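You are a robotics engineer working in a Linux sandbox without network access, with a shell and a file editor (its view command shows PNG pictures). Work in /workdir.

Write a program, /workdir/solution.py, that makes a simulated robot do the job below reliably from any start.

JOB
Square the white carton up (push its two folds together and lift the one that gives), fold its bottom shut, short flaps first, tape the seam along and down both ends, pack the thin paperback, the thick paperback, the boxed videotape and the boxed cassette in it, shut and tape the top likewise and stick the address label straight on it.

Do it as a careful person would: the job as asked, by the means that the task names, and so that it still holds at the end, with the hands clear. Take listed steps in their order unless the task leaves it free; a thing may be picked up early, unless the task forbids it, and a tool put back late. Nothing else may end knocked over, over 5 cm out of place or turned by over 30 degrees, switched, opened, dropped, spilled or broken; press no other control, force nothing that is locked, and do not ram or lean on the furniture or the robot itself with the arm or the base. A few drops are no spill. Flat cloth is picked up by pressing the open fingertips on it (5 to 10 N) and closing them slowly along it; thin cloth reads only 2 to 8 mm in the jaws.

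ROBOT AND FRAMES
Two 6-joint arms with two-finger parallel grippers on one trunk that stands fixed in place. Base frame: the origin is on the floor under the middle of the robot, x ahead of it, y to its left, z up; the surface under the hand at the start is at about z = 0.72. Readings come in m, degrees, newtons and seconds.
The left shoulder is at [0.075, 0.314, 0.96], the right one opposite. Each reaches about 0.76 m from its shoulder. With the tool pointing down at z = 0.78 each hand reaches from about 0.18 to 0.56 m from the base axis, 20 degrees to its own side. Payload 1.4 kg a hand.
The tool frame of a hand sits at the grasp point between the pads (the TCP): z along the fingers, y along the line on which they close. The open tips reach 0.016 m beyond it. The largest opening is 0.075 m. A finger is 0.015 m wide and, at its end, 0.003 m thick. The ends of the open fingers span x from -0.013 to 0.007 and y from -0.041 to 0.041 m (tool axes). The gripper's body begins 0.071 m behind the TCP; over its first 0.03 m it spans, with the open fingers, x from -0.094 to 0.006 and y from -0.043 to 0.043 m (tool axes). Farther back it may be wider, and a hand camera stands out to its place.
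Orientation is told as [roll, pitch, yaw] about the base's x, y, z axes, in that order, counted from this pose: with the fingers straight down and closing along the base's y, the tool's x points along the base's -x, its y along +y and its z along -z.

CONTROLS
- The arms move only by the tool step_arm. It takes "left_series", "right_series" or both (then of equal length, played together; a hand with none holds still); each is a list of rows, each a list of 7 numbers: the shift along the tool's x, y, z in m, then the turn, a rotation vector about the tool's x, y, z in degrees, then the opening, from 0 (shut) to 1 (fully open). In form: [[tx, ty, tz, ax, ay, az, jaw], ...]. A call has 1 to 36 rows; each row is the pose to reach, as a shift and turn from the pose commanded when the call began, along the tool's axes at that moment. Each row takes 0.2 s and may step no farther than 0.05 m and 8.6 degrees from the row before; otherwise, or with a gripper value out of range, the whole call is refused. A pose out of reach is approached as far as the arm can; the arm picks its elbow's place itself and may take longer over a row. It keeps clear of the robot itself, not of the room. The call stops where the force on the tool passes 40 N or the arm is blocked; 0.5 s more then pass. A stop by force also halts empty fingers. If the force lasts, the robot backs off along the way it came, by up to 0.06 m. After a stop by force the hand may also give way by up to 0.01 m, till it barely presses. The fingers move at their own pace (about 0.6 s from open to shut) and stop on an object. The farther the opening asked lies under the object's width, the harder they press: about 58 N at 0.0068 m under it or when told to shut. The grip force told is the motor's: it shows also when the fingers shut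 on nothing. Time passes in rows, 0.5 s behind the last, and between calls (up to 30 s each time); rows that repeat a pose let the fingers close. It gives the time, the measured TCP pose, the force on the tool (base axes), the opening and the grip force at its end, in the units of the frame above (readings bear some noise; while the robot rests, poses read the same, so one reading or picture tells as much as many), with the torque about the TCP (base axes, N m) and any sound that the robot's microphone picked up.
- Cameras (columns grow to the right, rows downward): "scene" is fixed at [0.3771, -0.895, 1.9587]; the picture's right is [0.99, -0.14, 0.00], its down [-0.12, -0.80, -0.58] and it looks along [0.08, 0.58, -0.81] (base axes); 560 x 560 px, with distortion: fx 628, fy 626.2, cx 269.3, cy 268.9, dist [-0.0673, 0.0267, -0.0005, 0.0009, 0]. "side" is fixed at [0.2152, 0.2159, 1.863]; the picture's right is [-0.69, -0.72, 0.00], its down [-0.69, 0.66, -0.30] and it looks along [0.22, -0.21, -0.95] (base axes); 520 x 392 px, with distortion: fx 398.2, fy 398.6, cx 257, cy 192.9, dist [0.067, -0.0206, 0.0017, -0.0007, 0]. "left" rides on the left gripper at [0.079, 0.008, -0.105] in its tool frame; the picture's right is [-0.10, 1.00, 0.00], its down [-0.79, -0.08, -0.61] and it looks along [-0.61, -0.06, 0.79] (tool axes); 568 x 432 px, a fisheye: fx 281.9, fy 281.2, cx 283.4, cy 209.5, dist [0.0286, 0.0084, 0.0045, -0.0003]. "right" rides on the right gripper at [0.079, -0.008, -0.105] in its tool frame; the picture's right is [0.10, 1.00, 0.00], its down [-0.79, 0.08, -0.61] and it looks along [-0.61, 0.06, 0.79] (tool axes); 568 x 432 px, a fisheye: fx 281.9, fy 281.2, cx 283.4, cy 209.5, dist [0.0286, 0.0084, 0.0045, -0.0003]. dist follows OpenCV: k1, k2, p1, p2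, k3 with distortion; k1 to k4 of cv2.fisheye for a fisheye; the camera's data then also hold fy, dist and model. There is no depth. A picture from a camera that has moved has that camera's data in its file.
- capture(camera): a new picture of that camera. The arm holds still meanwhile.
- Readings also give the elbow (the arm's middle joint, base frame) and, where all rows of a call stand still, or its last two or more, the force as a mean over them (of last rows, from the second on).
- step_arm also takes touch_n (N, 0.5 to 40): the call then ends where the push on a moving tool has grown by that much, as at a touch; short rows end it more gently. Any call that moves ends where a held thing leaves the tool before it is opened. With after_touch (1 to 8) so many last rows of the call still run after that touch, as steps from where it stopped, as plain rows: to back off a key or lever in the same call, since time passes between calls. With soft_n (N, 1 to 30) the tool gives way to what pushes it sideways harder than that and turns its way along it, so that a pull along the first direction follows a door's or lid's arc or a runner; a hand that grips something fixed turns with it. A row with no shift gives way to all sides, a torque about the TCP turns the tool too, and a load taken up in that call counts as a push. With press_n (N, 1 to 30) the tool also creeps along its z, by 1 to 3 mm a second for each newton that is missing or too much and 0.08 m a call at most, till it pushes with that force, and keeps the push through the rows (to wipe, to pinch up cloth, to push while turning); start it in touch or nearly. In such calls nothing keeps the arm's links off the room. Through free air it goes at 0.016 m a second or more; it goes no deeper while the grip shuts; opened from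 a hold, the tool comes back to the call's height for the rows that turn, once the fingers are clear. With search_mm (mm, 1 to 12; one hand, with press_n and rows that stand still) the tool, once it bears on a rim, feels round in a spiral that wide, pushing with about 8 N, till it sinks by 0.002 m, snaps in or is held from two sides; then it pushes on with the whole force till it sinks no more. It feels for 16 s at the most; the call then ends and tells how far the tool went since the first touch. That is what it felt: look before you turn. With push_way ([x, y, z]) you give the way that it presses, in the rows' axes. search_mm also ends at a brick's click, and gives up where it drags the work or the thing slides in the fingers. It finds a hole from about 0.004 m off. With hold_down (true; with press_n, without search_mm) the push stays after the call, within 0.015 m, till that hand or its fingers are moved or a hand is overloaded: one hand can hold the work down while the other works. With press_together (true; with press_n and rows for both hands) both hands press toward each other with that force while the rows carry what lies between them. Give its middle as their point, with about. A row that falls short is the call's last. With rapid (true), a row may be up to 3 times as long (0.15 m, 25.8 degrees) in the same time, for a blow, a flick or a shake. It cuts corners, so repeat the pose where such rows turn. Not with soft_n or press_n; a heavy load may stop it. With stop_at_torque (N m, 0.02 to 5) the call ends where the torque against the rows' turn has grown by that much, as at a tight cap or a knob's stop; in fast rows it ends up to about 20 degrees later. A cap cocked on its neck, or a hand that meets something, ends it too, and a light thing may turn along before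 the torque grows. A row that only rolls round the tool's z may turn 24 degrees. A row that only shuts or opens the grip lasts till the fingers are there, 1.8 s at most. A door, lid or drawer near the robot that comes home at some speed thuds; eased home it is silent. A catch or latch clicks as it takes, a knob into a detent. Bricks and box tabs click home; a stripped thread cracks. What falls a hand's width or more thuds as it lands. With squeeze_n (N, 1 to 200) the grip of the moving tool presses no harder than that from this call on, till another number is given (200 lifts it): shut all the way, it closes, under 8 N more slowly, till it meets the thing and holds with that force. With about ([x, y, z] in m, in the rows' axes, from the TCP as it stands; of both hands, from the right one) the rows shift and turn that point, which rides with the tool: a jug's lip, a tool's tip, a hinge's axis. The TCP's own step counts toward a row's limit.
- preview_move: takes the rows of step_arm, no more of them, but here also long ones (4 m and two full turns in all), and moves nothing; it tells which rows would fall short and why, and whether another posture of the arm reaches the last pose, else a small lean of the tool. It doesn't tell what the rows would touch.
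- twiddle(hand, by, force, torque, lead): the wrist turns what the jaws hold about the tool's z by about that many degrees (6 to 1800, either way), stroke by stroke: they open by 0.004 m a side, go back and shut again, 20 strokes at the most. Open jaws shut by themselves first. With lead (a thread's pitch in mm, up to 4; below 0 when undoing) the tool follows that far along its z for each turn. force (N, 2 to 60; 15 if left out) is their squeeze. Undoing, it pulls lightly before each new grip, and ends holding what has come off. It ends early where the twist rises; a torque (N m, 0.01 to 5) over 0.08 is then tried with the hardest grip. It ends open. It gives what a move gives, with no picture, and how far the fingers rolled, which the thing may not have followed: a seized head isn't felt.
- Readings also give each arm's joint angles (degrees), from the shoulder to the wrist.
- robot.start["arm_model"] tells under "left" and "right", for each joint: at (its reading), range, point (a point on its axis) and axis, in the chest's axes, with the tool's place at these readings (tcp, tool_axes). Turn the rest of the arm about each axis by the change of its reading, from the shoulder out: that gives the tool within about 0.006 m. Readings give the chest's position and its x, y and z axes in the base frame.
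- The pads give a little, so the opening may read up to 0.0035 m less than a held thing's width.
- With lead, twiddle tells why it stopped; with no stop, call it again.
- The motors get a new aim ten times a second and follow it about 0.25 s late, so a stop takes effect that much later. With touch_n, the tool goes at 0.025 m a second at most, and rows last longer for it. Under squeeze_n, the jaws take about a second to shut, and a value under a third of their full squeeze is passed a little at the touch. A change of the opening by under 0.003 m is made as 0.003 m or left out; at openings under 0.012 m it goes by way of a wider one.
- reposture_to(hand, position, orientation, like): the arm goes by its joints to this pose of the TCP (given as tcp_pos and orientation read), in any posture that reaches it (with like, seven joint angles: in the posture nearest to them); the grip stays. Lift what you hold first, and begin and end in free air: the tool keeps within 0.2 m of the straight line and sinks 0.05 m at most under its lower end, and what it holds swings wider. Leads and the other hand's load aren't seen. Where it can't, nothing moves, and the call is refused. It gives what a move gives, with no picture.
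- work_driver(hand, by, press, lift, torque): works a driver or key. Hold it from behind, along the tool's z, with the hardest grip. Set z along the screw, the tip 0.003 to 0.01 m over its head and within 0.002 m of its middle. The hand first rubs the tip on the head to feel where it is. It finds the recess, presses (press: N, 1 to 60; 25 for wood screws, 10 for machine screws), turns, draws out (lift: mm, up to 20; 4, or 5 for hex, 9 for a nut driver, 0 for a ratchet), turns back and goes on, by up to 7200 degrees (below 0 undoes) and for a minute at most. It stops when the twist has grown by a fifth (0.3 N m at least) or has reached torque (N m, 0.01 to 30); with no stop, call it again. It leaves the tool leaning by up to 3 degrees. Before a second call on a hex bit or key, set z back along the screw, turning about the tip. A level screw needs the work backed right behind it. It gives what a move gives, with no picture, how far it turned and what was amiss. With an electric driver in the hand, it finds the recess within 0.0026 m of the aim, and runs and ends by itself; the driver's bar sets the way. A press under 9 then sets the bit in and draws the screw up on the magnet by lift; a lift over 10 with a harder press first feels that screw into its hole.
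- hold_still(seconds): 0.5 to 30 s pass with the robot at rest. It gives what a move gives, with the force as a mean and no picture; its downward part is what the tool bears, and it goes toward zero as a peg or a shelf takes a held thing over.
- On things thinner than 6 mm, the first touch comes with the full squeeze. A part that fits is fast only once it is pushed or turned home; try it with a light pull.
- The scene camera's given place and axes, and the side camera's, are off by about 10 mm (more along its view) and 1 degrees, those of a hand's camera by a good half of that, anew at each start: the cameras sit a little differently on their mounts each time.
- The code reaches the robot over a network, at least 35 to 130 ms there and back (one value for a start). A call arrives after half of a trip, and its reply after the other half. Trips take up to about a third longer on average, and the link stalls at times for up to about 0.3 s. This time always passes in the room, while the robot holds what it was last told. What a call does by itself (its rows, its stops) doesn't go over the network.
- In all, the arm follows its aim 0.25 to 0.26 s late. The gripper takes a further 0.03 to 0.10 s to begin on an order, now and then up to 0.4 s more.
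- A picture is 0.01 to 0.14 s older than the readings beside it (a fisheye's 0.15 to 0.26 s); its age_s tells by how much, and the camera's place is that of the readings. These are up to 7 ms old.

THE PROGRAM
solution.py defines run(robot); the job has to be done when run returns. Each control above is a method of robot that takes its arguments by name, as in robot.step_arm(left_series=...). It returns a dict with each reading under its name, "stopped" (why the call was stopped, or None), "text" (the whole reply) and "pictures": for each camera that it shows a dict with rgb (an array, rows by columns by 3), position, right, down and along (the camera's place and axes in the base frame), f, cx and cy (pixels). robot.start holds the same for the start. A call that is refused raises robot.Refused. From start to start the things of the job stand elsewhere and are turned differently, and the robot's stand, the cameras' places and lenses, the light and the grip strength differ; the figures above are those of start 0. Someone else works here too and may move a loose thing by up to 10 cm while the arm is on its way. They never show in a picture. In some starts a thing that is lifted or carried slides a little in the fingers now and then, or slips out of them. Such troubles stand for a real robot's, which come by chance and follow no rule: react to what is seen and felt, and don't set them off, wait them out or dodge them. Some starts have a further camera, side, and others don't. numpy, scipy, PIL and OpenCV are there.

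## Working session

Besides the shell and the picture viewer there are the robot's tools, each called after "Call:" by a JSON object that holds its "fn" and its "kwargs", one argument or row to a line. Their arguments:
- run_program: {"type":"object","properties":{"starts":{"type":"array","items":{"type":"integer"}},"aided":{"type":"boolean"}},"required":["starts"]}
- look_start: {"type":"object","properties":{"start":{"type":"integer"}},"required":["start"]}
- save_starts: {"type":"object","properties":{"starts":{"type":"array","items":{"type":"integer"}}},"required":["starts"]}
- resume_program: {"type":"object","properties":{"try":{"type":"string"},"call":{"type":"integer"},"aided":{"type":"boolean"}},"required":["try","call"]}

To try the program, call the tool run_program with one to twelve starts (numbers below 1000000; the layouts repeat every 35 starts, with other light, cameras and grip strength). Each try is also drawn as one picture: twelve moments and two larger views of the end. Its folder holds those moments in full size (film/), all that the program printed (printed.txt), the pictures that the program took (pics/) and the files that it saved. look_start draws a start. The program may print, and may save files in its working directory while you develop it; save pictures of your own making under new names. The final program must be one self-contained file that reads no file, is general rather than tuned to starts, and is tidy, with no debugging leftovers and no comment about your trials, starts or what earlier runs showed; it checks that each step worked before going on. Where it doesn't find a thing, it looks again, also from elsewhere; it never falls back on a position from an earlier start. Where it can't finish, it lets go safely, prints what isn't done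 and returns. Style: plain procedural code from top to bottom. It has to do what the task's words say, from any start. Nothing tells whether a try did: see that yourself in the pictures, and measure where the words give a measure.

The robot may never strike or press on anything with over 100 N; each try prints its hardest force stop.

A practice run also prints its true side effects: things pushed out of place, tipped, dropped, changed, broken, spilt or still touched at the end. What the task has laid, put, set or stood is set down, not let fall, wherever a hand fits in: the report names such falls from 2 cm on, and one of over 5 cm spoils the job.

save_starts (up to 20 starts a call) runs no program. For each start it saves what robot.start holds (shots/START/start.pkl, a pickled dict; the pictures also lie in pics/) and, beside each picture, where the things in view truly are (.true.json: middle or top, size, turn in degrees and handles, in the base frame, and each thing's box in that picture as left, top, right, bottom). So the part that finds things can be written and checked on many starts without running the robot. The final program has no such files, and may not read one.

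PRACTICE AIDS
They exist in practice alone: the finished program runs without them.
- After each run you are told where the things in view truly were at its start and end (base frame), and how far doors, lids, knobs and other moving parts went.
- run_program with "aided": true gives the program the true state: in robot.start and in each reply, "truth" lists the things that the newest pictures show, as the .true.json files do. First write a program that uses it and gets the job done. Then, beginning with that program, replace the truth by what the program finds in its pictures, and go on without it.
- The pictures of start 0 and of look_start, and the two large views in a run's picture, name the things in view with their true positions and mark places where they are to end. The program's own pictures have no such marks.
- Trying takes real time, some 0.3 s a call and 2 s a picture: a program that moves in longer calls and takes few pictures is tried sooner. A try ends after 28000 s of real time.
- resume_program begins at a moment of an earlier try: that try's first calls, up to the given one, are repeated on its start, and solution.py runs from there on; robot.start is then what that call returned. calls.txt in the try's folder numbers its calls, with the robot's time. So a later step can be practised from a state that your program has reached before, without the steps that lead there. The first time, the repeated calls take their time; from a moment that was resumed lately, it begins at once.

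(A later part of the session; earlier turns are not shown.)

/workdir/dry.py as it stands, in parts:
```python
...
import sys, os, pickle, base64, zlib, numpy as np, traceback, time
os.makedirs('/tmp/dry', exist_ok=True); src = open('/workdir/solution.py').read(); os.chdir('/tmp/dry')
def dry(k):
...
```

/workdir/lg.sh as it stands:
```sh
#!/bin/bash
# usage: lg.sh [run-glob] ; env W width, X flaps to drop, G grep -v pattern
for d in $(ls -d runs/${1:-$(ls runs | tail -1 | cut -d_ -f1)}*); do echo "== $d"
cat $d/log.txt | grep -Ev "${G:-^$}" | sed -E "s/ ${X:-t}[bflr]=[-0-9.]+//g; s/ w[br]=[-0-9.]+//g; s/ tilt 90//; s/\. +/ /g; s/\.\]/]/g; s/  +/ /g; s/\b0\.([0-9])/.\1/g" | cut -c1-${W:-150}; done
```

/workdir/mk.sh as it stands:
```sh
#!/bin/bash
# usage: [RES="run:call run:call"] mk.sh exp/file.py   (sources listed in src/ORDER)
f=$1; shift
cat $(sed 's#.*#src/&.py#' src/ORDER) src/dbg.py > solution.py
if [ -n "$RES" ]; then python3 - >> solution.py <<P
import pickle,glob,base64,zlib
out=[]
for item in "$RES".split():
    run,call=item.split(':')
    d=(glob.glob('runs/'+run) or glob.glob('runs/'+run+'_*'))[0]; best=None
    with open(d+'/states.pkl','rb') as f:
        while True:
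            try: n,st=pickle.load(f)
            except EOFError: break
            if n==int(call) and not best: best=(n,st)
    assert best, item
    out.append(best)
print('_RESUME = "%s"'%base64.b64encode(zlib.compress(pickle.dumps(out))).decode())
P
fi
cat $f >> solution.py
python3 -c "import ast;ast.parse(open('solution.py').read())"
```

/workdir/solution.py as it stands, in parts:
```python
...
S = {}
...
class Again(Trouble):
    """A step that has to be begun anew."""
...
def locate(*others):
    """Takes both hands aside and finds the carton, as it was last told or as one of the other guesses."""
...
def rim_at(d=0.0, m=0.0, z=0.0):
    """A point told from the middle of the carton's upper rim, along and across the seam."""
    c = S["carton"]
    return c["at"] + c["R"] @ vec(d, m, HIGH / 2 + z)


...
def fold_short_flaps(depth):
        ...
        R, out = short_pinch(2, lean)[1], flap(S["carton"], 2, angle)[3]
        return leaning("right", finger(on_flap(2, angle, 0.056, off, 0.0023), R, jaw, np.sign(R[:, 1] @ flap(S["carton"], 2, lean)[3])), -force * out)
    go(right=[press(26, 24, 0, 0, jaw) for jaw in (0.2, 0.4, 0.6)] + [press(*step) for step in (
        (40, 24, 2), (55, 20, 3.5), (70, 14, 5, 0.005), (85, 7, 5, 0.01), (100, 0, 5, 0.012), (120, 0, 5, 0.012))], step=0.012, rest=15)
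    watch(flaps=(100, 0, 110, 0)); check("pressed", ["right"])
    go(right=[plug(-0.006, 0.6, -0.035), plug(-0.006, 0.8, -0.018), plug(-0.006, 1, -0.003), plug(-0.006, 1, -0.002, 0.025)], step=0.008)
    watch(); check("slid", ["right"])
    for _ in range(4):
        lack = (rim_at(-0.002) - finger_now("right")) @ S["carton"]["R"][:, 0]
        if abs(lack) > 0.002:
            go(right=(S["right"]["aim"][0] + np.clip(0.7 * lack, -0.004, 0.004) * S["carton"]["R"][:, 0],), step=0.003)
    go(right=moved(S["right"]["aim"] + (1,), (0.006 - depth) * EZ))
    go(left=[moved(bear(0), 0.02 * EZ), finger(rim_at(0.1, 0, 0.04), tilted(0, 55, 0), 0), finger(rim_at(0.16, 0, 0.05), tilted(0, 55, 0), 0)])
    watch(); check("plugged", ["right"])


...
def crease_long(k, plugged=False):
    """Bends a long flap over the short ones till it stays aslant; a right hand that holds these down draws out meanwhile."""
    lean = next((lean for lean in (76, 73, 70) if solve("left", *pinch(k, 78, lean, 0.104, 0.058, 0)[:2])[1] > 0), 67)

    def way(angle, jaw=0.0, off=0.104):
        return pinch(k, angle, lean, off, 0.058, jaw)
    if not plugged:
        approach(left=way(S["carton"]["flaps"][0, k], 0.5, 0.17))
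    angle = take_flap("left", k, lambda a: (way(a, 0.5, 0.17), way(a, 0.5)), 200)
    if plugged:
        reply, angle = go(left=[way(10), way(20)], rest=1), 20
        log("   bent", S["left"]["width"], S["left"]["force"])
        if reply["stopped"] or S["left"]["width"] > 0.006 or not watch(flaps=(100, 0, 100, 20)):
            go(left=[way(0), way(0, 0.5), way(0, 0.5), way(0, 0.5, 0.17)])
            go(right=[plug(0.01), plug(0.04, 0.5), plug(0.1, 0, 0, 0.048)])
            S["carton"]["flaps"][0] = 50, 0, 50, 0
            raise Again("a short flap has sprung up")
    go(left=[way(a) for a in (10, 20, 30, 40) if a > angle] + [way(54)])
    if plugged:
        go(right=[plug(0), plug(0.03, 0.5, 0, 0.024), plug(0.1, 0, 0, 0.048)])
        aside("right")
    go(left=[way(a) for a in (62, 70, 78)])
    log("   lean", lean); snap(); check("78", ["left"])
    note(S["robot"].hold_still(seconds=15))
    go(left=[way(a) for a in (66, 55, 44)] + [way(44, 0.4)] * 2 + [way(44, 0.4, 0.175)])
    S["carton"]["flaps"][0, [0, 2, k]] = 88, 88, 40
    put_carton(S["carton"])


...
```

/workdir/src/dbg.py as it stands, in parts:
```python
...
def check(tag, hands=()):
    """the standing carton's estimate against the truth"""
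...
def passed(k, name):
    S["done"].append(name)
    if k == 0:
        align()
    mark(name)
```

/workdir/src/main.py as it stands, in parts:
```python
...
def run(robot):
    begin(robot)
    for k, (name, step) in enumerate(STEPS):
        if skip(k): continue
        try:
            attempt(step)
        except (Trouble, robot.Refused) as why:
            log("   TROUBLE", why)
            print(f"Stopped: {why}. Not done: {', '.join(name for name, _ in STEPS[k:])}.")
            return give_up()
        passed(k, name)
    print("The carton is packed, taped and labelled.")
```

Call:
{"fn": "run_program", "kwargs": {
  "starts": [65,43,45,70],
  "aided": true
}}

```text
start 65: the program ran to its end; ended at 187 s after 128 calls; force stops 0; side effects: none; picture: runs/107_start65/film.png
truly, at the start (base frame, m): white carton middle [0.503, -0.06, 0.722], turned -99.0 degrees; thin paperback middle [0.496, 0.227, 0.782], turned 110.0 degrees; white carton inside top [0.447, -0.051, 0.798], turned -99.0 degrees; thick paperback middle [0.476, 0.28, 0.783], turned 110.0 degrees; boxed videotape middle [0.455, 0.336, 0.78], turned 110.0 degrees; boxed cassette middle [0.437, 0.385, 0.763], turned 110.0 degrees; address label middle [0.444, -0.567, 0.803], turned -94.0 degrees; label feeder middle [0.47, -0.569, 0.765], turned -94.0 degrees; blue tape gun middle [0.518, -0.43, 0.757], turned -2.0 degrees; white carton right bottom flap middle [0.377, -0.227, 0.724], turned to -0.0 degrees (shut 90.0, open 0.0); taping board middle [0.514, -0.504, 0.724], turned -94.0 degrees; order rack middle [0.466, 0.306, 0.735], turned 110.0 degrees; white carton back bottom flap middle [0.379, -0.191, 0.731], turned to 0.0 degrees (shut 90.0, open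 0.0); white carton back wall middle [0.479, -0.208, 0.731], turned to 178.0 degrees (shut 90.0, open 0.0)
truly, at the end (base frame, m): white carton middle [0.458, -0.171, 0.722], turned -94.0 degrees; thin paperback middle [0.496, 0.227, 0.782], turned 110.0 degrees; thick paperback middle [0.476, 0.28, 0.783], turned 110.0 degrees; boxed videotape middle [0.455, 0.336, 0.78], turned 110.0 degrees; boxed cassette middle [0.437, 0.385, 0.763], turned 110.0 degrees; address label middle [0.444, -0.567, 0.803], turned -94.0 degrees; white carton back bottom flap middle [0.357, -0.16, 0.875], turned to 0.0 degrees (shut 90.0, open 0.0); white carton back wall middle [0.458, -0.166, 0.875], turned to 88.2 degrees (shut 90.0, open 0.0); white carton right bottom flap middle [0.354, -0.274, 0.799], turned to 0.1 degrees (shut 90.0, open 0.0); white carton left bottom flap middle [0.368, -0.051, 0.799], turned to 0.0 degrees (shut 90.0, open 0.0); white carton right wall middle [0.451, -0.28, 0.799], turned to 91.8 degrees (shut 90.0, open 0.0); white carton front bottom flap middle [0.357, -0.165, 0.723], turned to 1.2 degrees (shut 90.0, open 0.0); white carton back top flap middle [0.559, -0.173, 0.876], turned to -1.1 degrees (shut 90.0, open 0.0); white carton left wall middle [0.465, -0.057, 0.799], turned to 91.8 degrees (shut 90.0, open 0.0); white carton right top flap middle [0.548, -0.286, 0.798], turned to 1.2 degrees (shut 90.0, open 0.0); order rack middle [0.466, 0.306, 0.735], turned 110.0 degrees
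truly, parts that move: white carton right bottom flap turns from 90 (shut) to 0 (open) degrees: -0 at the start, -0 to 0.1 on the way, 0.1 at the end; white carton back bottom flap turns from 90 (shut) to 0 (open) degrees: 0 at the start, 0 to 0 on the way, 0 at the end; white carton back wall turns from 90 (shut) to 0 (open) degrees: 178 at the start, 45 to 178 on the way, 88.2 at the end; white carton back top flap turns from 90 (shut) to 0 (open) degrees: 0 at the start, -1.1 to 0 on the way, -1.1 at the end; white carton front bottom flap turns from 90 (shut) to 0 (open) degrees: 0 at the start, 0 to 1.7 on the way, 1.2 at the end; white carton right wall turns from 90 (shut) to 0 (open) degrees: 2 at the start, 2 to 135 on the way, 91.8 at the end; white carton left bottom flap turns from 90 (shut) to 0 (open) degrees: 0 at the start, 0 to 0 on the way, 0 at the end; white carton left wall turns from 90 (shut) to 0 (open) degrees: 2 at the start, 2 to 135 on the way, 91.8 at the end

start 43: the program ran to its end; ended at 203 s after 128 calls; force stops 0; side effects: none; picture: runs/107_start43/film.png
truly, at the start (base frame, m): white carton middle [0.406, 0.115, 0.722], turned -94.0 degrees; thin paperback middle [0.517, 0.347, 0.782], turned 143.0 degrees; white carton inside top [0.349, 0.119, 0.798], turned -94.0 degrees; thick paperback middle [0.472, 0.38, 0.783], turned 143.0 degrees; boxed videotape middle [0.424, 0.416, 0.78], turned 143.0 degrees; boxed cassette middle [0.382, 0.448, 0.763], turned 143.0 degrees; address label middle [0.394, -0.394, 0.803], turned -92.0 degrees; white carton back bottom flap middle [0.295, -0.028, 0.731], turned to 0.0 degrees (shut 90.0, open 0.0); white carton back wall middle [0.397, -0.035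, 0.731], turned to 178.0 degrees (shut 90.0, open 0.0); order rack middle [0.45, 0.397, 0.735], turned 143.0 degrees; white carton front bottom flap middle [0.305, 0.122, 0.722], turned to 0.0 degrees (shut 90.0, open 0.0); white carton left bottom flap middle [0.311, 0.156, 0.728], turned to 0.0 degrees (shut 90.0, open 0.0); white carton left wall middle [0.409, 0.15, 0.728], turned to 2.0 degrees (shut 90.0, open 0.0); white carton back top flap middle [0.498, -0.041, 0.731], turned to 0.0 degrees (shut 90.0, open 0.0); white carton front top flap middle [0.507, 0.108, 0.722], turned to 0.0 degrees (shut 90.0, open 0.0); white carton left top flap middle [0.506, 0.144, 0.728], turned to 0.0 degrees (shut 90.0, open 0.0)
truly, at the end (base frame, m): white carton middle [0.355, -0.026, 0.722], turned -77.0 degrees; thin paperback middle [0.517, 0.347, 0.782], turned 143.0 degrees; thick paperback middle [0.472, 0.38, 0.783], turned 143.0 degrees; boxed videotape middle [0.424, 0.416, 0.78], turned 143.0 degrees; boxed cassette middle [0.382, 0.448, 0.763], turned 143.0 degrees; address label middle [0.394, -0.394, 0.803], turned -92.0 degrees; white carton back bottom flap middle [0.257, -0.048, 0.875], turned to 0.0 degrees (shut 90.0, open 0.0); white carton right bottom flap middle [0.285, -0.156, 0.798], turned to 0.1 degrees (shut 90.0, open 0.0); white carton back wall middle [0.355, -0.025, 0.875], turned to 89.9 degrees (shut 90.0, open 0.0); white carton right wall middle [0.38, -0.135, 0.799], turned to 90.1 degrees (shut 90.0, open 0.0); white carton left wall middle [0.331, 0.084, 0.799], turned to 90.1 degrees (shut 90.0, open 0.0); white carton left bottom flap middle [0.236, 0.062, 0.799], turned to 0.0 degrees (shut 90.0, open 0.0); white carton left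 top flap middle [0.426, 0.105, 0.799], turned to 0.1 degrees (shut 90.0, open 0.0); white carton back top flap middle [0.454, -0.003, 0.876], turned to -1.0 degrees (shut 90.0, open 0.0); white carton right top flap middle [0.475, -0.112, 0.798], turned to 1.2 degrees (shut 90.0, open 0.0); blue tape gun middle [0.463, -0.255, 0.757], turned 0.0 degrees
truly, parts that move: white carton back bottom flap turns from 90 (shut) to 0 (open) degrees: 0 at the start, 0 to 0 on the way, 0 at the end; white carton back wall turns from 90 (shut) to 0 (open) degrees: 178 at the start, 45 to 178 on the way, 89.9 at the end; white carton front bottom flap turns from 90 (shut) to 0 (open) degrees: 0 at the start, 0 to 1.2 on the way, 1.2 at the end; white carton left bottom flap turns from 90 (shut) to 0 (open) degrees: 0 at the start, 0 to 0 on the way, 0 at the end; white carton left wall turns from 90 (shut) to 0 (open) degrees: 2 at the start, 2 to 135 on the way, 90.1 at the end; white carton back top flap turns from 90 (shut) to 0 (open) degrees: 0 at the start, -1.1 to 0 on the way, -1 at the end; white carton front top flap turns from 90 (shut) to 0 (open) degrees: 0 at the start, 0 to 0.4 on the way, 0.4 at the end; white carton left top flap turns from 90 (shut) to 0 (open) degrees: 0 at the start, 0 to 0.1 on the way, 0.1 at the end

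start 45: the program ran to its end; ended at 246 s after 166 calls; force stops 0; side effects: none; picture: runs/107_start45/film.png
truly, at the start (base frame, m): white carton middle [0.428, 0.04, 0.722], turned -74.0 degrees; thin paperback middle [0.43, 0.245, 0.782], turned 103.0 degrees; white carton inside top [0.373, 0.024, 0.798], turned -74.0 degrees; thick paperback middle [0.417, 0.299, 0.783], turned 103.0 degrees; boxed videotape middle [0.403, 0.357, 0.78], turned 103.0 degrees; boxed cassette middle [0.391, 0.409, 0.763], turned 103.0 degrees; address label middle [0.387, -0.458, 0.803], turned -89.0 degrees; label feeder middle [0.413, -0.458, 0.765], turned -89.0 degrees; blue tape gun middle [0.448, -0.315, 0.757], turned 3.0 degrees; taping board middle [0.45, -0.389, 0.724], turned -89.0 degrees; order rack middle [0.41, 0.327, 0.735], turned 103.0 degrees; white carton back bottom flap middle [0.372, -0.132, 0.731], turned to 0.0 degrees (shut 90.0, open 0.0)
truly, at the end (base frame, m): white carton middle [0.535, -0.11, 0.722], turned -87.0 degrees; thin paperback middle [0.43, 0.245, 0.782], turned 103.0 degrees; white carton inside top [0.478, -0.113, 0.798], turned -87.0 degrees; thick paperback middle [0.417, 0.299, 0.783], turned 103.0 degrees; boxed videotape middle [0.403, 0.357, 0.78], turned 103.0 degrees; boxed cassette middle [0.391, 0.409, 0.763], turned 103.0 degrees; address label middle [0.387, -0.459, 0.803], turned -89.0 degrees; white carton back bottom flap middle [0.434, -0.115, 0.875], turned to 0.0 degrees (shut 90.0, open 0.0); white carton right bottom flap middle [0.443, -0.226, 0.798], turned to 1.2 degrees (shut 90.0, open 0.0); white carton back wall middle [0.535, -0.11, 0.875], turned to 90.1 degrees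 (shut 90.0, open 0.0); white carton left bottom flap middle [0.432, -0.003, 0.799], turned to 0.0 degrees (shut 90.0, open 0.0); white carton right wall middle [0.54, -0.222, 0.799], turned to 89.9 degrees (shut 90.0, open 0.0); white carton front bottom flap middle [0.434, -0.115, 0.722], turned to 0.2 degrees (shut 90.0, open 0.0); order rack middle [0.41, 0.327, 0.735], turned 103.0 degrees; blue tape gun middle [0.447, -0.355, 0.757], turned 1.0 degrees; white carton left wall middle [0.529, 0.002, 0.799], turned to 89.9 degrees (shut 90.0, open 0.0)
truly, parts that move: white carton back bottom flap turns from 90 (shut) to 0 (open) degrees: 0 at the start, 0 to 0 on the way, 0 at the end; white carton back wall turns from 90 (shut) to 0 (open) degrees: 178 at the start, 45 to 178 on the way, 90.1 at the end; white carton right bottom flap turns from 90 (shut) to 0 (open) degrees: -0 at the start, -0 to 1.4 on the way, 1.2 at the end; white carton right wall turns from 90 (shut) to 0 (open) degrees: 2 at the start, 2 to 135 on the way, 89.9 at the end; white carton left bottom flap turns from 90 (shut) to 0 (open) degrees: 0 at the start, 0 to 0 on the way, 0 at the end; white carton front bottom flap turns from 90 (shut) to 0 (open) degrees: 0 at the start, 0 to 0.2 on the way, 0.2 at the end; white carton left wall turns from 90 (shut) to 0 (open) degrees: 2 at the start, 2 to 135 on the way, 89.9 at the end; white carton left top flap turns from 90 (shut) to 0 (open) degrees: 0 at the start, 0 to 0 on the way, 0 at the end

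start 70: the program ran to its end; ended at 183 s after 121 calls; force stops 0; side effects: none; picture: runs/107_start70/film.png
truly, at the start (base frame, m): white carton middle [0.461, 0.038, 0.722], turned -67.0 degrees; thin paperback middle [0.429, 0.401, 0.782], turned -59.0 degrees; white carton inside top [0.409, 0.016, 0.798], turned -67.0 degrees; thick paperback middle [0.457, 0.353, 0.783], turned -59.0 degrees; boxed videotape middle [0.488, 0.302, 0.78], turned -59.0 degrees; boxed cassette middle [0.515, 0.257, 0.763], turned -59.0 degrees; address label middle [0.405, -0.487, 0.803], turned -84.0 degrees; white carton front bottom flap middle [0.368, -0.002, 0.722], turned to 0.0 degrees (shut 90.0, open 0.0); white carton left bottom flap middle [0.358, 0.032, 0.728], turned to 0.0 degrees (shut 90.0, open 0.0); white carton back bottom flap middle [0.428, -0.14, 0.731], turned to 0.0 degrees (shut 90.0, open 0.0); white carton left wall middle [0.447, 0.071, 0.728], turned to 2.0 degrees (shut 90.0, open 0.0); white carton back wall middle [0.521, -0.099, 0.731], turned to 178.0 degrees (shut 90.0, open 0.0); white carton right wall middle [0.535, -0.132, 0.724], turned to 2.0 degrees (shut 90.0, open 0.0); order rack middle [0.472, 0.329, 0.735], turned -59.0 degrees; blue tape gun middle [0.454, -0.339, 0.757], turned 8.0 degrees; white carton left top flap middle [0.537, 0.109, 0.728], turned to 0.0 degrees (shut 90.0, open 0.0)
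truly, at the end (base frame, m): white carton middle [0.416, -0.106, 0.722], turned -103.0 degrees; thin paperback middle [0.429, 0.401, 0.782], turned -59.0 degrees; thick paperback middle [0.457, 0.353, 0.783], turned -59.0 degrees; boxed videotape middle [0.488, 0.302, 0.78], turned -59.0 degrees; boxed cassette middle [0.515, 0.257, 0.763], turned -59.0 degrees; address label middle [0.405, -0.487, 0.803], turned -84.0 degrees; white carton back bottom flap middle [0.317, -0.084, 0.875], turned to 0.0 degrees (shut 90.0, open 0.0); white carton back wall middle [0.416, -0.106, 0.875], turned to 90.0 degrees (shut 90.0, open 0.0); white carton right bottom flap middle [0.297, -0.194, 0.798], turned to 0.1 degrees (shut 90.0, open 0.0); white carton right wall middle [0.392, -0.215, 0.799], turned to 90.0 degrees (shut 90.0, open 0.0); white carton back top flap middle [0.515, -0.128, 0.876], turned to -1.1 degrees (shut 90.0, open 0.0); white carton right top flap middle [0.487, -0.235, 0.798], turned to 1.3 degrees (shut 90.0, open 0.0); white carton left bottom flap middle [0.345, 0.025, 0.799], turned to 0.0 degrees (shut 90.0, open 0.0); white carton front bottom flap middle [0.317, -0.084, 0.723], turned to 1.2 degrees (shut 90.0, open 0.0); white carton left wall middle [0.44, 0.004, 0.799], turned to 90.0 degrees (shut 90.0, open 0.0); blue tape gun middle [0.444, -0.38, 0.757], turned 6.0 degrees
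truly, parts that move: white carton front bottom flap turns from 90 (shut) to 0 (open) degrees: 0 at the start, 0 to 1.2 on the way, 1.2 at the end; white carton left bottom flap turns from 90 (shut) to 0 (open) degrees: 0 at the start, 0 to 0 on the way, 0 at the end; white carton back bottom flap turns from 90 (shut) to 0 (open) degrees: 0 at the start, 0 to 0 on the way, 0 at the end; white carton left wall turns from 90 (shut) to 0 (open) degrees: 2 at the start, 2 to 135.1 on the way, 90 at the end; white carton back wall turns from 90 (shut) to 0 (open) degrees: 178 at the start, 45 to 178 on the way, 90 at the end; white carton right wall turns from 90 (shut) to 0 (open) degrees: 2 at the start, 2 to 135.1 on the way, 90 at the end; white carton left top flap turns from 90 (shut) to 0 (open) degrees: 0 at the start, 0 to 0 on the way, 0 at the end; white carton front top flap turns from 90 (shut) to 0 (open) degrees: 0 at the start, 0 to 0.2 on the way, 0.2 at the end
```

```bash
cd /workdir && G="      in|find|room|slid to|mark" W=130 ./lg.sh 107 | sed -E 's/; bb.*wl/ wl/; s/ t=[0-9.]+//'
```

```text
== runs/107_start43
 landed .0 .7 8.1 12.5 (8, 16)
 planted [.3 .7 0 ] [-2.9 2.8 11.7] .3694
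 bitten [-.6 2.7 -.6] [ 2.2 11.9 8.3] .3728
 T 40: C[.359, .11, .723] yaw -84.0 tilt 1 wl=41.4
 span .3519 [-3.8 3.1 -1.3]
 square [ .4 -10.2 10.7] [-2.1 3.4 1.1] .2374
 T 92: C[.368, -.044, .733] yaw -87.0 tilt 5 wl=105.1
 fit [ .3612 -.086 .7753] -76.5932 42.2161 .8998
 T after: C[.357, -.036, .722] yaw -77.0 tilt 0 wl=41.6
 landed -1.0 95.5 7.5 1.6 (0, 0)
 square [ 3.3 -4.2 2.7] [0 4.8 5.3] .2374
 T 92: C[.355, -.028, .723] yaw -78.0 tilt 1 wl=96.4
 pressed .0 [-3.8 -1.5 4.2]
 over 138 [-.2 -8.8 16 ]
 T over: C[.355, -.028, .722] yaw -77.0 tilt 0 wl=135
 fit [ .3464 -.0231 .7985] -77.319 90.1183 .9185
 T after: C[.355, -.026, .722] yaw -77.0 tilt 0 wl=90.1
== runs/107_start45
 landed -.8 .6 7.0 6.8 (0, 8)
 planted [ .7 -.9 0 ] [5.3 4 8.6] .3682
 bitten [-.2 1.7 -1.3] [ 1.7 10.3 3 ] .372
 T 40: C[.506, .03, .723] yaw -80.0 tilt 1; bf=.1 bl=0 br=0 wl=40.2
 span .3513 [-2.8 1.9 -1.1]
 square [ 3 -16.7 17.2] [-5.8 4 1.1] .2225
 T 92: C[.528, -.126, .738] yaw -83.0 tilt 7; bf=.1 bl=0 br=0 wl=111.3
 fit [ .5314 -.1683 .7801] -87.1282 48.6839 .8719
 T after: C[.536, -.119, .722] yaw -87.0 tilt 0 wl=48.9
 landed .6 106.3 7.0 -.4 (16, 8)
 square [-.9 -2.7 1.7] [-.5 8.3 10.1] .2331
 T 92: C[.535, -.115, .723] yaw -88.0 tilt 1 wl=99.1
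 pressed .0 [6.2 .7 7.7]
 over 138 [-4.5 -7.2 16.1]
 T over: C[.533, -.111, .722] yaw -87.0 tilt 0 wl=135
 fit [ .528 -.1106 .7971] -87.0849 90.2484 .8712
 T after: C[.535, -.11, .722] yaw -87.0 tilt 0 wl=89.9
== runs/107_start65
 landed -3.1 -1.3 6.1 6.7 (8, 16)
 planted [ .7 -.7 .9] [.5 2.8 9.2] .3697
 bitten [ .4 .8 -.4] [-2 11.9 4.9] .3725
 T 40: C[.479, -.036, .722] yaw -96.0 tilt 0 wl=41
 span .3518 [-4.6 2.1 -1.6]
 square [ -3.5 -14.2 16.2] [-.5 2.6 0 ] .2306
 T 92: C[.453, -.19, .736] yaw -99.0 tilt 6 wl=108.4
 fit [ .4563 -.2343 .7715] -94.0145 42.7521 .8759
 T after: C[.458, -.18, .722] yaw -94.0 tilt 0 wl=42.4
 landed -2.2 97.5 9.0 -.1 (16, 0)
 square [-.6 -1.5 2.8] [1.2 6.5 6.1] .2403
 T 92: C[.459, -.174, .724] yaw -94.0 tilt 1 wl=95.4
 pressed .0 [ 7 -1.9 4.8]
 over 138 [-4 -5.6 13.6]
 T over: C[.458, -.173, .722] yaw -94.0 tilt 0 wl=135
 over 141 [-2.1 -9.5 22.5]
 T over: C[.458, -.173, .722] yaw -94.0 tilt 0 wl=135
 fit [ .4591 -.1677 .7965] -92.9617 91.9506 .7838
 T after: C[.458, -.171, .722] yaw -94.0 tilt 0 wl=91.8
== runs/107_start70
 landed -2.9 2.0 3.7 11.8 (0, 16)
 planted [ .3 1.8 -.3] [2.3 1.4 8.7] .3698
 bitten [-.5 2.9 -1.3] [-4.1 13.3 6.6] .372
 T 40: C[.465, .02, .723] yaw -111.0 tilt 1 wl=41
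 span .3512 [ 2 1.8 -.4]
 square [ -8.4 -10.9 12.8] [-7.6 5.6 1.1] .2386
 T 92: C[.409, -.125, .734] yaw -109.0 tilt 5 wl=105.6
 fit [ .3907 -.17 .7735] -102.6996 43.0852 .9058
 T after: C[.412, -.114, .722] yaw -103.0 tilt 0 wl=42.3
 landed -2.8 95.6 9.3 2.2 (0, 16)
 square [-.4 -3.6 2.9] [5.1 6.5 5.9] .2434
 T 92: C[.412, -.108, .723] yaw -103.0 tilt 1 wl=95
 pressed .0 [-4.8 -.3 7.8]
 over 138 [-4.1 -9.8 27.5]
 T over: C[.412, -.108, .722] yaw -103.0 tilt 0 wl=135.1
 fit [ .4071 -.1066 .7987] -102.6225 89.871 .8213
 T after: C[.416, -.106, .722] yaw -103.0 tilt 0 wl=90
```

```bash
cd /workdir && sed -n '/^def skip/,/^def [a-z]*(/p; /^def passed/,/^$/p' src/dbg.py; grep "mark crease the near" runs/106_start71/log.txt; RES="106_start71:514 106_start71:$(grep -m1 'mark crease the near bottom' runs/106_start71/log.txt | awk '{print $(NF-2)}')" ./mk.sh src/main.py && python3 - <<'E'
s=open('/workdir/solution.py').read()
s=s.replace('lack = (rim_at(-0.002) - finger_now','lack = (rim_at(-0.002 if S.get("tried") else 0.01) - finger_now')
s=s.replace('            raise Again("a short flap has sprung up")','            S["tried"] = True\n            raise Again("a short flap has sprung up")')
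s=s.replace('        passed(k, name)\n','        passed(k, name)\n        if "long" in name: return locate(), check("end")\n')
open('/workdir/solution.py','w').write(s)
E
```

```text
def skip(k):
    return k < len(S.setdefault("done", []))


def passed(k, name):
def passed(k, name):
    S["done"].append(name)
    if k == 0:
        align()
    mark(name)
#### mark crease the near bottom flap call 124 t 189.1
#### mark crease the near top flap call 514 t 745.0
```

Call:
{"fn": "resume_program", "kwargs": {
  "try": "106_start71",
  "call": 514,
  "aided": true
}}

```text
start 71: the program ran to its end; ended at 930 s after 117 calls; force stops 0; side effects: none; picture: runs/108_start71/film.png
truly, at the start (base frame, m): white carton middle [0.446, 0.051, 0.722], turned -84.0 degrees; thin paperback middle [0.518, 0.333, 0.782], turned 118.0 degrees; white carton inside top [0.389, 0.045, 0.798], turned -84.0 degrees; thick paperback middle [0.491, 0.382, 0.783], turned 118.0 degrees; boxed videotape middle [0.463, 0.435, 0.78], turned 118.0 degrees; boxed cassette middle [0.438, 0.481, 0.763], turned 118.0 degrees; address label middle [0.443, -0.47, 0.803], turned -72.0 degrees; label feeder middle [0.468, -0.462, 0.765], turned -72.0 degrees; blue tape gun middle [0.46, -0.316, 0.757], turned 20.0 degrees; taping board middle [0.484, -0.386, 0.724], turned -72.0 degrees; white carton right bottom flap middle [0.368, -0.143, 0.724], turned to -0.0 degrees (shut 90.0, open 0.0); white carton back bottom flap middle [0.361, -0.108, 0.731], turned to 0.0 degrees (shut 90.0, open 0.0); order rack middle [0.478, 0.407, 0.735], turned 118.0 degrees; white carton right wall middle [0.465, -0.133, 0.724], turned to 2.0 degrees (shut 90.0, open 0.0);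 white carton back wall middle [0.461, -0.098, 0.731], turned to 178.0 degrees (shut 90.0, open 0.0)
truly, at the end (base frame, m): white carton middle [0.519, 0.029, 0.785], turned -45.0 degrees; thick paperback middle [0.497, -0.01, 0.782], turned -97.0 degrees; boxed videotape middle [0.472, -0.03, 0.78], turned -108.0 degrees; boxed cassette middle [0.452, -0.098, 0.762], turned -54.0 degrees; address label middle [0.443, -0.47, 0.803], turned -72.0 degrees; white carton back top flap middle [0.429, -0.062, 0.877], turned to 41.7 degrees (shut 90.0, open 0.0); white carton left top flap middle [0.414, 0.027, 0.847], turned to 86.2 degrees (shut 90.0, open 0.0); white carton back wall middle [0.411, -0.08, 0.785], turned to 90.5 degrees (shut 90.0, open 0.0); white carton left wall middle [0.387, 0.054, 0.785], turned to 89.5 degrees (shut 90.0, open 0.0); blue tape gun middle [0.336, -0.358, 0.757], turned 51.0 degrees; white carton right top flap middle [0.517, -0.078, 0.846], turned to 86.6 degrees (shut 90.0, open 0.0); white carton front top flap middle [0.503, 0.012, 0.878], turned to 38.2 degrees (shut 90.0, open 0.0); white carton right wall middle [0.544, -0.106, 0.785], turned to 89.5 degrees (shut 90.0, open 0.0); white carton back bottom flap middle [0.438, -0.053, 0.722], turned to 89.9 degrees (shut 90.0, open 0.0); white carton right bottom flap middle [0.517, -0.078, 0.725], turned to 89.7 degrees (shut 90.0, open 0.0); taping board middle [0.484, -0.386, 0.724], turned -72.0 degrees
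truly, parts that move: white carton right bottom flap turns from 90 (shut) to 0 (open) degrees: -0 at the start, -0 to 117.8 on the way, 89.7 at the end; white carton back bottom flap turns from 90 (shut) to 0 (open) degrees: 0 at the start, -32.4 to 90.3 on the way, 89.9 at the end; white carton right wall turns from 90 (shut) to 0 (open) degrees: 2 at the start, 2 to 135.1 on the way, 89.5 at the end; white carton back wall turns from 90 (shut) to 0 (open) degrees: 178 at the start, 45 to 178 on the way, 90.5 at the end; white carton back top flap turns from 90 (shut) to 0 (open) degrees: 0 at the start, -0.8 to 74.2 on the way, 41.7 at the end; white carton left bottom flap turns from 90 (shut) to 0 (open) degrees: 0 at the start, -0.8 to 106.6 on the way, 89.7 at the end; white carton front bottom flap turns from 90 (shut) to 0 (open) degrees: 0 at the start, -2.7 to 90.3 on the way, 90 at the end; white carton left wall turns from 90 (shut) to 0 (open) degrees: 2 at the start, 2 to 135.1 on the way, 89.5 at the end
```

```bash
cd /workdir && W=150 ./lg.sh 108
```

```text
== runs/108_start71
 bring 0 1.0
 [creased 0] t=748.5 n=520 at [455 -32 787] az 133.1 sh 91 fl [23 -0 1 3] seen .84 | err [ 1 -1 1] .0 | b-1 f1 l24 l90 r-1
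 flap 2 .0027
 [creased 2] t=763.5 n=531 at [460 -33 787] az 133.3 sh 91 fl [21 0 22 5] seen .74 | err [ 0 -0 1] -.8 | b-1 f1 l24 l90 r24
 [bear] t=770.7 n=535 at [460 -33 787] az 133.4 sh 91 fl [100 -4 24 2] seen .87 | err [ 0 -0 1] -.7 | b-1 f1 l94 l90 r24
 l tip [62 -2 -5] err [-33 -5 56] rerr [-4 14 -0] F [-0 -0 12] w .0
 [pressed] t=777.6 n=538 at [460 -33 787] az 133.1 sh 91 fl [100 0 110 2] seen .81 | err [1 0 1] -1.0 | b-1 f1 l94 l90 r94
 r tip [-41 4 -9] err [ 2 -17 24] rerr [-4 -1 1] F [ 7 10 25] w .0449
 [slid] t=780.8 n=541 at [459 -32 787] az 133.1 sh 90 fl [100 1 110 3] seen .90 | err [-0 -1 1] -1.0 | b-1 f1 l94 l90 r90
 r tip [-11 16 -3] err [-8 -9 3] rerr [-2 2 1] F [-2 -8 1] w .0749
 [plugged] t=788.5 n=549 at [459 -32 787] az 133.4 sh 90 fl [100 -0 110 3] seen .97 | err [ 0 -0 1] -.7 | b-1 f1 l94 l90 r54
 r tip [ 9 22 -7] err [-4 -3 5] rerr [-1 0 0] F [-1 -3 7] w .0749
 flap 3 .0027
 bent .0062 [ 1.8 10.6 9.7]
 AGAIN a short flap has sprung up
 bring 0 1.0
 [creased 0] t=811.8 n=565 at [458 -35 786] az 132.6 sh 92 fl [50 0 49 1] seen .76 | err [ 1 3 -0] -.5 | b-1 f1 l56 l90 r54
 flap 2 .0027
 [creased 2] t=825.5 n=576 at [465 -35 786] az 134.1 sh 90 fl [49 1 25 1] seen .77 | err [1 1 0] .0 | b-1 f1 l56 l90 r25
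 [bear] t=832.8 n=580 at [465 -34 786] az 133.4 sh 91 fl [100 -3 24 2] seen .90 | err [1 1 0] -.7 | b-1 f1 l94 l90 r25
 l tip [62 -3 -4] err [-33 -8 57] rerr [-4 14 -0] F [-1 0 13] w .0
 [pressed] t=839.5 n=583 at [465 -34 786] az 133.3 sh 90 fl [100 -2 110 2] seen .90 | err [1 1 0] -.8 | b-1 f1 l94 l90 r94
 r tip [-38 11 -9] err [ 5 -11 24] rerr [-3 -1 1] F [ 7 10 29] w .0441
 [slid] t=842.6 n=586 at [464 -33 786] az 133.3 sh 90 fl [100 -3 110 2] seen .94 | err [1 0 0] -.8 | b-1 f1 l94 l90 r91
 r tip [-10 17 -3] err [-6 -8 2] rerr [-2 2 1] F [-2 -6 2] w .0745
 [plugged] t=848.3 n=592 at [465 -34 786] az 133.4 sh 91 fl [100 -2 110 2] seen .94 | err [1 0 1] -.7 | b-1 f1 l94 l90 r92
 r tip [-1 19 -5] err [-6 -6 7] rerr [-1 2 0] F [-4 -2 9] w .0745
 flap 3 .0027
 bent .0027 [2.4 1.7 .3]
 lean 67
 [78] t=864.4 n=604 at [465 -33 786] az 133.2 sh 91 fl [100 0 100 21] seen .94 | err [ 1 -0 -0] -.9 | b-1 f72 l89 l90 r88
 l tip [ 84 -20 17] err [-7 5 5] rerr [ 5 4 -1] F [1 0 3] w .0027
#### mark fold the short top flaps call 606 t 883.4
 bring 0 .0217
 flap 1 .0027
 lean 70
 [78] t=904.5 n=623 at [464 -33 786] az 133.3 sh 91 fl [88 0 88 40] seen .80 | err [1 1 0] -.8 | b74 f38 l88 l90 r89
 l tip [85 20 13] err [-3 -5 1] rerr [-4 2 2] F [-0 -0 3] w .0027
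#### mark fold the long top flaps call 625 t 923.5
 [end] t=929.8 n=631 at [464 -32 786] az 133.6 sh 91 fl [88 43 88 40] seen .87 | err [-0 1 0] -.5 | b42 f38 l86 l90 r87
```

Call:
{"fn": "resume_program", "kwargs": {
  "try": "106_start71",
  "call": 124,
  "aided": true
}}

```text
start 71: the program ran to its end; ended at 344 s after 87 calls; force stops 0; side effects: none; picture: runs/109_start71/film.png
truly, at the start (base frame, m): white carton middle [0.446, 0.051, 0.722], turned -84.0 degrees; thin paperback middle [0.518, 0.333, 0.782], turned 118.0 degrees; white carton inside top [0.389, 0.045, 0.798], turned -84.0 degrees; thick paperback middle [0.491, 0.382, 0.783], turned 118.0 degrees; boxed videotape middle [0.463, 0.435, 0.78], turned 118.0 degrees; boxed cassette middle [0.438, 0.481, 0.763], turned 118.0 degrees; address label middle [0.443, -0.47, 0.803], turned -72.0 degrees; label feeder middle [0.468, -0.462, 0.765], turned -72.0 degrees; blue tape gun middle [0.46, -0.316, 0.757], turned 20.0 degrees; taping board middle [0.484, -0.386, 0.724], turned -72.0 degrees; white carton right bottom flap middle [0.368, -0.143, 0.724], turned to -0.0 degrees (shut 90.0, open 0.0); white carton back bottom flap middle [0.361, -0.108, 0.731], turned to 0.0 degrees (shut 90.0, open 0.0); order rack middle [0.478, 0.407, 0.735], turned 118.0 degrees; white carton right wall middle [0.465, -0.133, 0.724], turned to 2.0 degrees (shut 90.0, open 0.0); white carton back wall middle [0.461, -0.098, 0.731], turned to 178.0 degrees (shut 90.0, open 0.0)
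truly, at the end (base frame, m): white carton middle [0.397, -0.101, 0.859], turned -45.0 degrees; thin paperback middle [0.518, 0.333, 0.782], turned 118.0 degrees; white carton inside top [0.451, -0.047, 0.916], turned -45.0 degrees; thick paperback middle [0.491, 0.382, 0.783], turned 118.0 degrees; boxed videotape middle [0.463, 0.435, 0.78], turned 118.0 degrees; boxed cassette middle [0.438, 0.481, 0.763], turned 118.0 degrees; address label middle [0.443, -0.47, 0.803], turned -72.0 degrees; white carton front bottom flap middle [0.415, -0.083, 0.95], turned to 43.0 degrees (shut 90.0, open 0.0); white carton left wall middle [0.372, 0.033, 0.859], turned to 90.4 degrees (shut 90.0, open 0.0); white carton left bottom flap middle [0.399, 0.006, 0.921], turned to 85.8 degrees (shut 90.0, open 0.0); white carton right bottom flap middle [0.503, -0.099, 0.92], turned to 86.8 degrees (shut 90.0, open 0.0); white carton back bottom flap middle [0.49, -0.006, 0.954], turned to 33.0 degrees (shut 90.0, open 0.0); white carton front top flap middle [0.398, -0.1, 0.758], turned to 2.9 degrees (shut 90.0, open 0.0); white carton right wall middle [0.53, -0.126, 0.859], turned to 90.4 degrees (shut 90.0, open 0.0); white carton left top flap middle [0.372, 0.033, 0.762], turned to -0.0 degrees (shut 90.0, open 0.0); white carton back wall middle [0.505, 0.008, 0.859], turned to 89.6 degrees (shut 90.0, open 0.0)
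truly, parts that move: white carton right bottom flap turns from 90 (shut) to 0 (open) degrees: -0 at the start, -0.1 to 123.9 on the way, 86.8 at the end; white carton back bottom flap turns from 90 (shut) to 0 (open) degrees: 0 at the start, -32.4 to 71.3 on the way, 33 at the end; white carton right wall turns from 90 (shut) to 0 (open) degrees: 2 at the start, 2 to 135.1 on the way, 90.4 at the end; white carton back wall turns from 90 (shut) to 0 (open) degrees: 178 at the start, 45 to 178 on the way, 89.6 at the end; white carton back top flap turns from 90 (shut) to 0 (open) degrees: 0 at the start, -0.5 to 2.5 on the way, -0.5 at the end; white carton left bottom flap turns from 90 (shut) to 0 (open) degrees: 0 at the start, -0.8 to 110 on the way, 85.8 at the end; white carton front bottom flap turns from 90 (shut) to 0 (open) degrees: 0 at the start, -2.7 to 76.3 on the way, 43 at the end; white carton left wall turns from 90 (shut) to 0 (open) degrees: 2 at the start, 2 to 135.1 on the way, 90.4 at the end
```

```bash
cd /workdir && W=150 ./lg.sh 109
```

```text
== runs/109_start71
 bring 0 1.0
 [creased 0] t=193.1 n=130 at [448 -17 858] az 131.2 sh 84 fl [24 2 1 -1] seen .72 | err [ 2 2 -2] -.9 | b-1 f-1 l24 l84 r0
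 flap 2 .0027
 [creased 2] t=208.7 n=141 at [448 -18 858] az 131.2 sh 85 fl [22 2 25 -5] seen .80 | err [ 1 3 -3] -1.9 | b-5 f-1 l24 l83 r23
 [bear] t=215.5 n=145 at [451 -20 858] az 130.2 sh 88 fl [108 -1 24 -4] seen .91 | err [-0 3 -2] .2 | b-5 f-1 l110 l87 r24
 l tip [66 4 -6] err [-31 -10 56] rerr [-4 14 -1] F [ 2 2 16] w .0
 [pressed] t=222.7 n=148 at [448 -23 858] az 128.2 sh 90 fl [104 -2 110 -4] seen .89 | err [-0 1 -1] 1.1 | b-5 f-1 l104 l90 r124
 r tip [-43 6 -27] err [ 0 -7 7] rerr [-2 1 0] F [-1 -1 5] w .0449
 [slid] t=225.7 n=151 at [445 -24 858] az 124.9 sh 92 fl [104 -4 110 -5] seen .94 | err [ 3 -1 -0] -.2 | b-5 f-1 l104 l92 r95
 r tip [-8 18 -4] err [-4 -4 2] rerr [-0 1 1] F [-0 -6 2] w .0749
 [plugged] t=233.5 n=159 at [446 -21 859] az 124.8 sh 92 fl [104 -4 110 -3] seen .96 | err [2 0 0] -.3 | b-5 f-1 l109 l92 r77
 r tip [ 10 23 -20] err [ 1 -1 5] rerr [-0 -0 0] F [0 1 4] w .0749
 flap 3 .0027
 bent .0027 [ 4.7 -.8 3 ]
 lean 76
 [78] t=250.5 n=171 at [446 -20 859] az 125.7 sh 91 fl [100 -5 100 20] seen .94 | err [10 9 -2] -3.3 tilt 85 | b71 f-1 l89 l92 r88
 l tip [ 87 -22 27] err [-3 2 14] rerr [ 1 4 -1] F [-1 -1 4] w .0027
#### mark fold the short bottom flaps call 173 t 269.6
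 bring 0 .0138
 carry [ .457 -.036 134.91 34.162 36.422 .03 35.317 42.009 .006] .0179
 [squeezed] t=290.5 n=184 at [467 -1 859] az 132.8 sh 92 fl [87 -3 88 41] seen .80 | err [-2 1 1] .7 | b40 l88 l92 r83
 l tip [116 1 -71] err [ 25 -3 -20] rerr [-1 -7 0] F [7 0 1] w .0
 r tip [-114 1 -73] err [-23 -3 -10] rerr [-2 6 -1] F [-6 2 -3] w .0
 [carried] t=304.8 n=192 at [458 -31 859] az 135.0 sh 91 fl [85 -3 88 41] seen .75 | err [ 2 -2 1] 1.0 | b39 f-1 l88 l92 r83
 bring 1 .0214
 flap 1 .0027
 lean 76
 [78] t=318.9 n=203 at [458 -31 859] az 135.0 sh 91 fl [85 0 88 41] seen .75 | err [5 5 1] -2.0 | b33 f76 l89 l91 r89
 l tip [84 19 12] err [-3 -4 -0] rerr [-2 0 2] F [2 0 4] w .0027
#### mark fold the long bottom flaps call 205 t 337.8
 [end] t=343.5 n=211 at [452 -51 858] az 134.5 sh 91 fl [87 42 88 34] seen .80 | err [-2 -2 -0] .4 | b33 f43 l86 l90 r87
```

```bash
cd /workdir; ls; cat mk.sh; cat src/ORDER; wc -l src/*.py; cat src/main.py
```

```text
anom.sh
dev.py
dry.py
dry_extra.py
ends.py
exp
fallback_101.py
final.py
last.sh
lg.sh
mk.sh
mont.py
old
pics
rips.py
rooms.py
runs
shots
solution.py
sq.py
src
st.py
start0
sub.py
summ.py
two.sh
txt.sh
v
#!/bin/bash
# usage: [RES="run:call run:call"] mk.sh exp/file.py   (sources listed in src/ORDER)
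f=$1; shift
cat $(sed 's#.*#src/&.py#' src/ORDER) src/dbg.py > solution.py
if [ -n "$RES" ]; then python3 - >> solution.py <<P
import pickle,glob,base64,zlib
out=[]
for item in "$RES".split():
    run,call=item.split(':')
    d=(glob.glob('runs/'+run) or glob.glob('runs/'+run+'_*'))[0]; best=None
    with open(d+'/states.pkl','rb') as f:
        while True:
            try: n,st=pickle.load(f)
            except EOFError: break
            if n==int(call) and not best: best=(n,st)
    assert best, item
    out.append(best)
print('_RESUME = "%s"'%base64.b64encode(zlib.compress(pickle.dumps(out))).decode())
P
fi
cat $f >> solution.py
python3 -c "import ast;ast.parse(open('solution.py').read())"
base
move
cam
calib
see
carton
things
square
stand
fold
gun
tape
turn
pack
label
   213 src/base.py
    95 src/calib.py
    75 src/cam.py
   127 src/carton.py
   219 src/dbg.py
   172 src/fold.py
   163 src/gun.py
    88 src/label.py
    48 src/main.py
   266 src/move.py
   243 src/pack.py
    94 src/see.py
   270 src/square.py
   124 src/stand.py
   156 src/tape.py
   142 src/things.py
    70 src/turn.py
  2565 total


# ---------------------------------------------------------------- the job

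def shut_and_tape(end, depth):
    return [(f"crease the near {end} flap", crease_near_flap), (f"fold the short {end} flaps", lambda: fold_three_flaps(depth)),
            (f"fold the long {end} flaps", crease_last_flap), (f"tape the {end}", tape_seam)]


STEPS = [("find the things", find_things), ("square the carton up", square_up), ("stand the carton bottom up", stand_up),
         *shut_and_tape("bottom", 0.024), ("lay the carton down", lay_down), ("stand the carton on its bottom", stand_up),
         *[(f"pack the {name}", pack_next) for name in ITEMS], *shut_and_tape("top", 0.012),
         ("put the tape gun back", return_gun), ("stick the label on", stick_label)]


def attempt(step):
    """Does a step, and begins it anew as long as that may help."""
    for tries_left in (3, 2, 1, 0):
        try:
            return step()
        except Again as why:
            log("   AGAIN", why)
            if not tries_left:
                raise
            withdraw()


def give_up():
    """Sets down what the hands hold, and takes them clear."""
    for step in (withdraw, return_item, lambda: "gun's place" in S and return_gun(), lambda: aside(*HANDS)):
        try:
            step()
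        except (Trouble, S["robot"].Refused) as why:
            print(f"While letting go: {why}.")


def run(robot):
    begin(robot)
    for k, (name, step) in enumerate(STEPS):
        if skip(k): continue
        try:
            attempt(step)
        except (Trouble, robot.Refused) as why:
            log("   TROUBLE", why)
            print(f"Stopped: {why}. Not done: {', '.join(name for name, _ in STEPS[k:])}.")
            return give_up()
        passed(k, name)
    print("The carton is packed, taped and labelled.")
```

```bash
cd /workdir; ./mk.sh src/main.py; wc -l solution.py; cat final.py
```

```text
2565 solution.py
"""builds the tidy solution.py: the sources without the debugging statements"""
import ast,re,sys
DEBUG=set("log show snap tt tg ti tl check mark report align passed".split())
text="".join(open(f'src/{n}.py').read() for n in open('src/ORDER').read().split()+['main'])
text=text.replace("        if skip(k): continue\n","")
lines=text.split("\n"); cuts=[]
for node in ast.walk(ast.parse(text)):
    if isinstance(node,ast.Expr) and isinstance(node.value,ast.Call) and getattr(node.value.func,'id','') in DEBUG:
        assert node.lineno==node.end_lineno, node.lineno
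        cuts.append((node.lineno-1,node.col_offset,node.end_col_offset))
for i,a,b in sorted(cuts,reverse=True):
    l=lines[i]; head,tail=l[:a],l[b:]
    if head.strip(): lines[i]=head.rstrip().rstrip(';')+tail
    else: lines[i]=head+tail.lstrip('; ') if tail.strip() else None
text="\n".join(l for l in lines if l is not None)
text=re.sub(r"except Again as why:\n(\s+)if not","except Again:\n\\1if not",text)
tree=ast.parse(text)
used={n.id for n in ast.walk(tree) if isinstance(n,ast.Name) and isinstance(n.ctx,ast.Load)}
print("unused:",[n.name for n in tree.body if isinstance(n,(ast.FunctionDef,ast.ClassDef)) and n.name not in used and n.name!='run'], "debug left:",used&(DEBUG|{'truth','skip','mine'}))
head=open('src/head.txt').read()
open('solution.py','w').write(head+text)
print(len((head+text).split("\n")),"lines")
```

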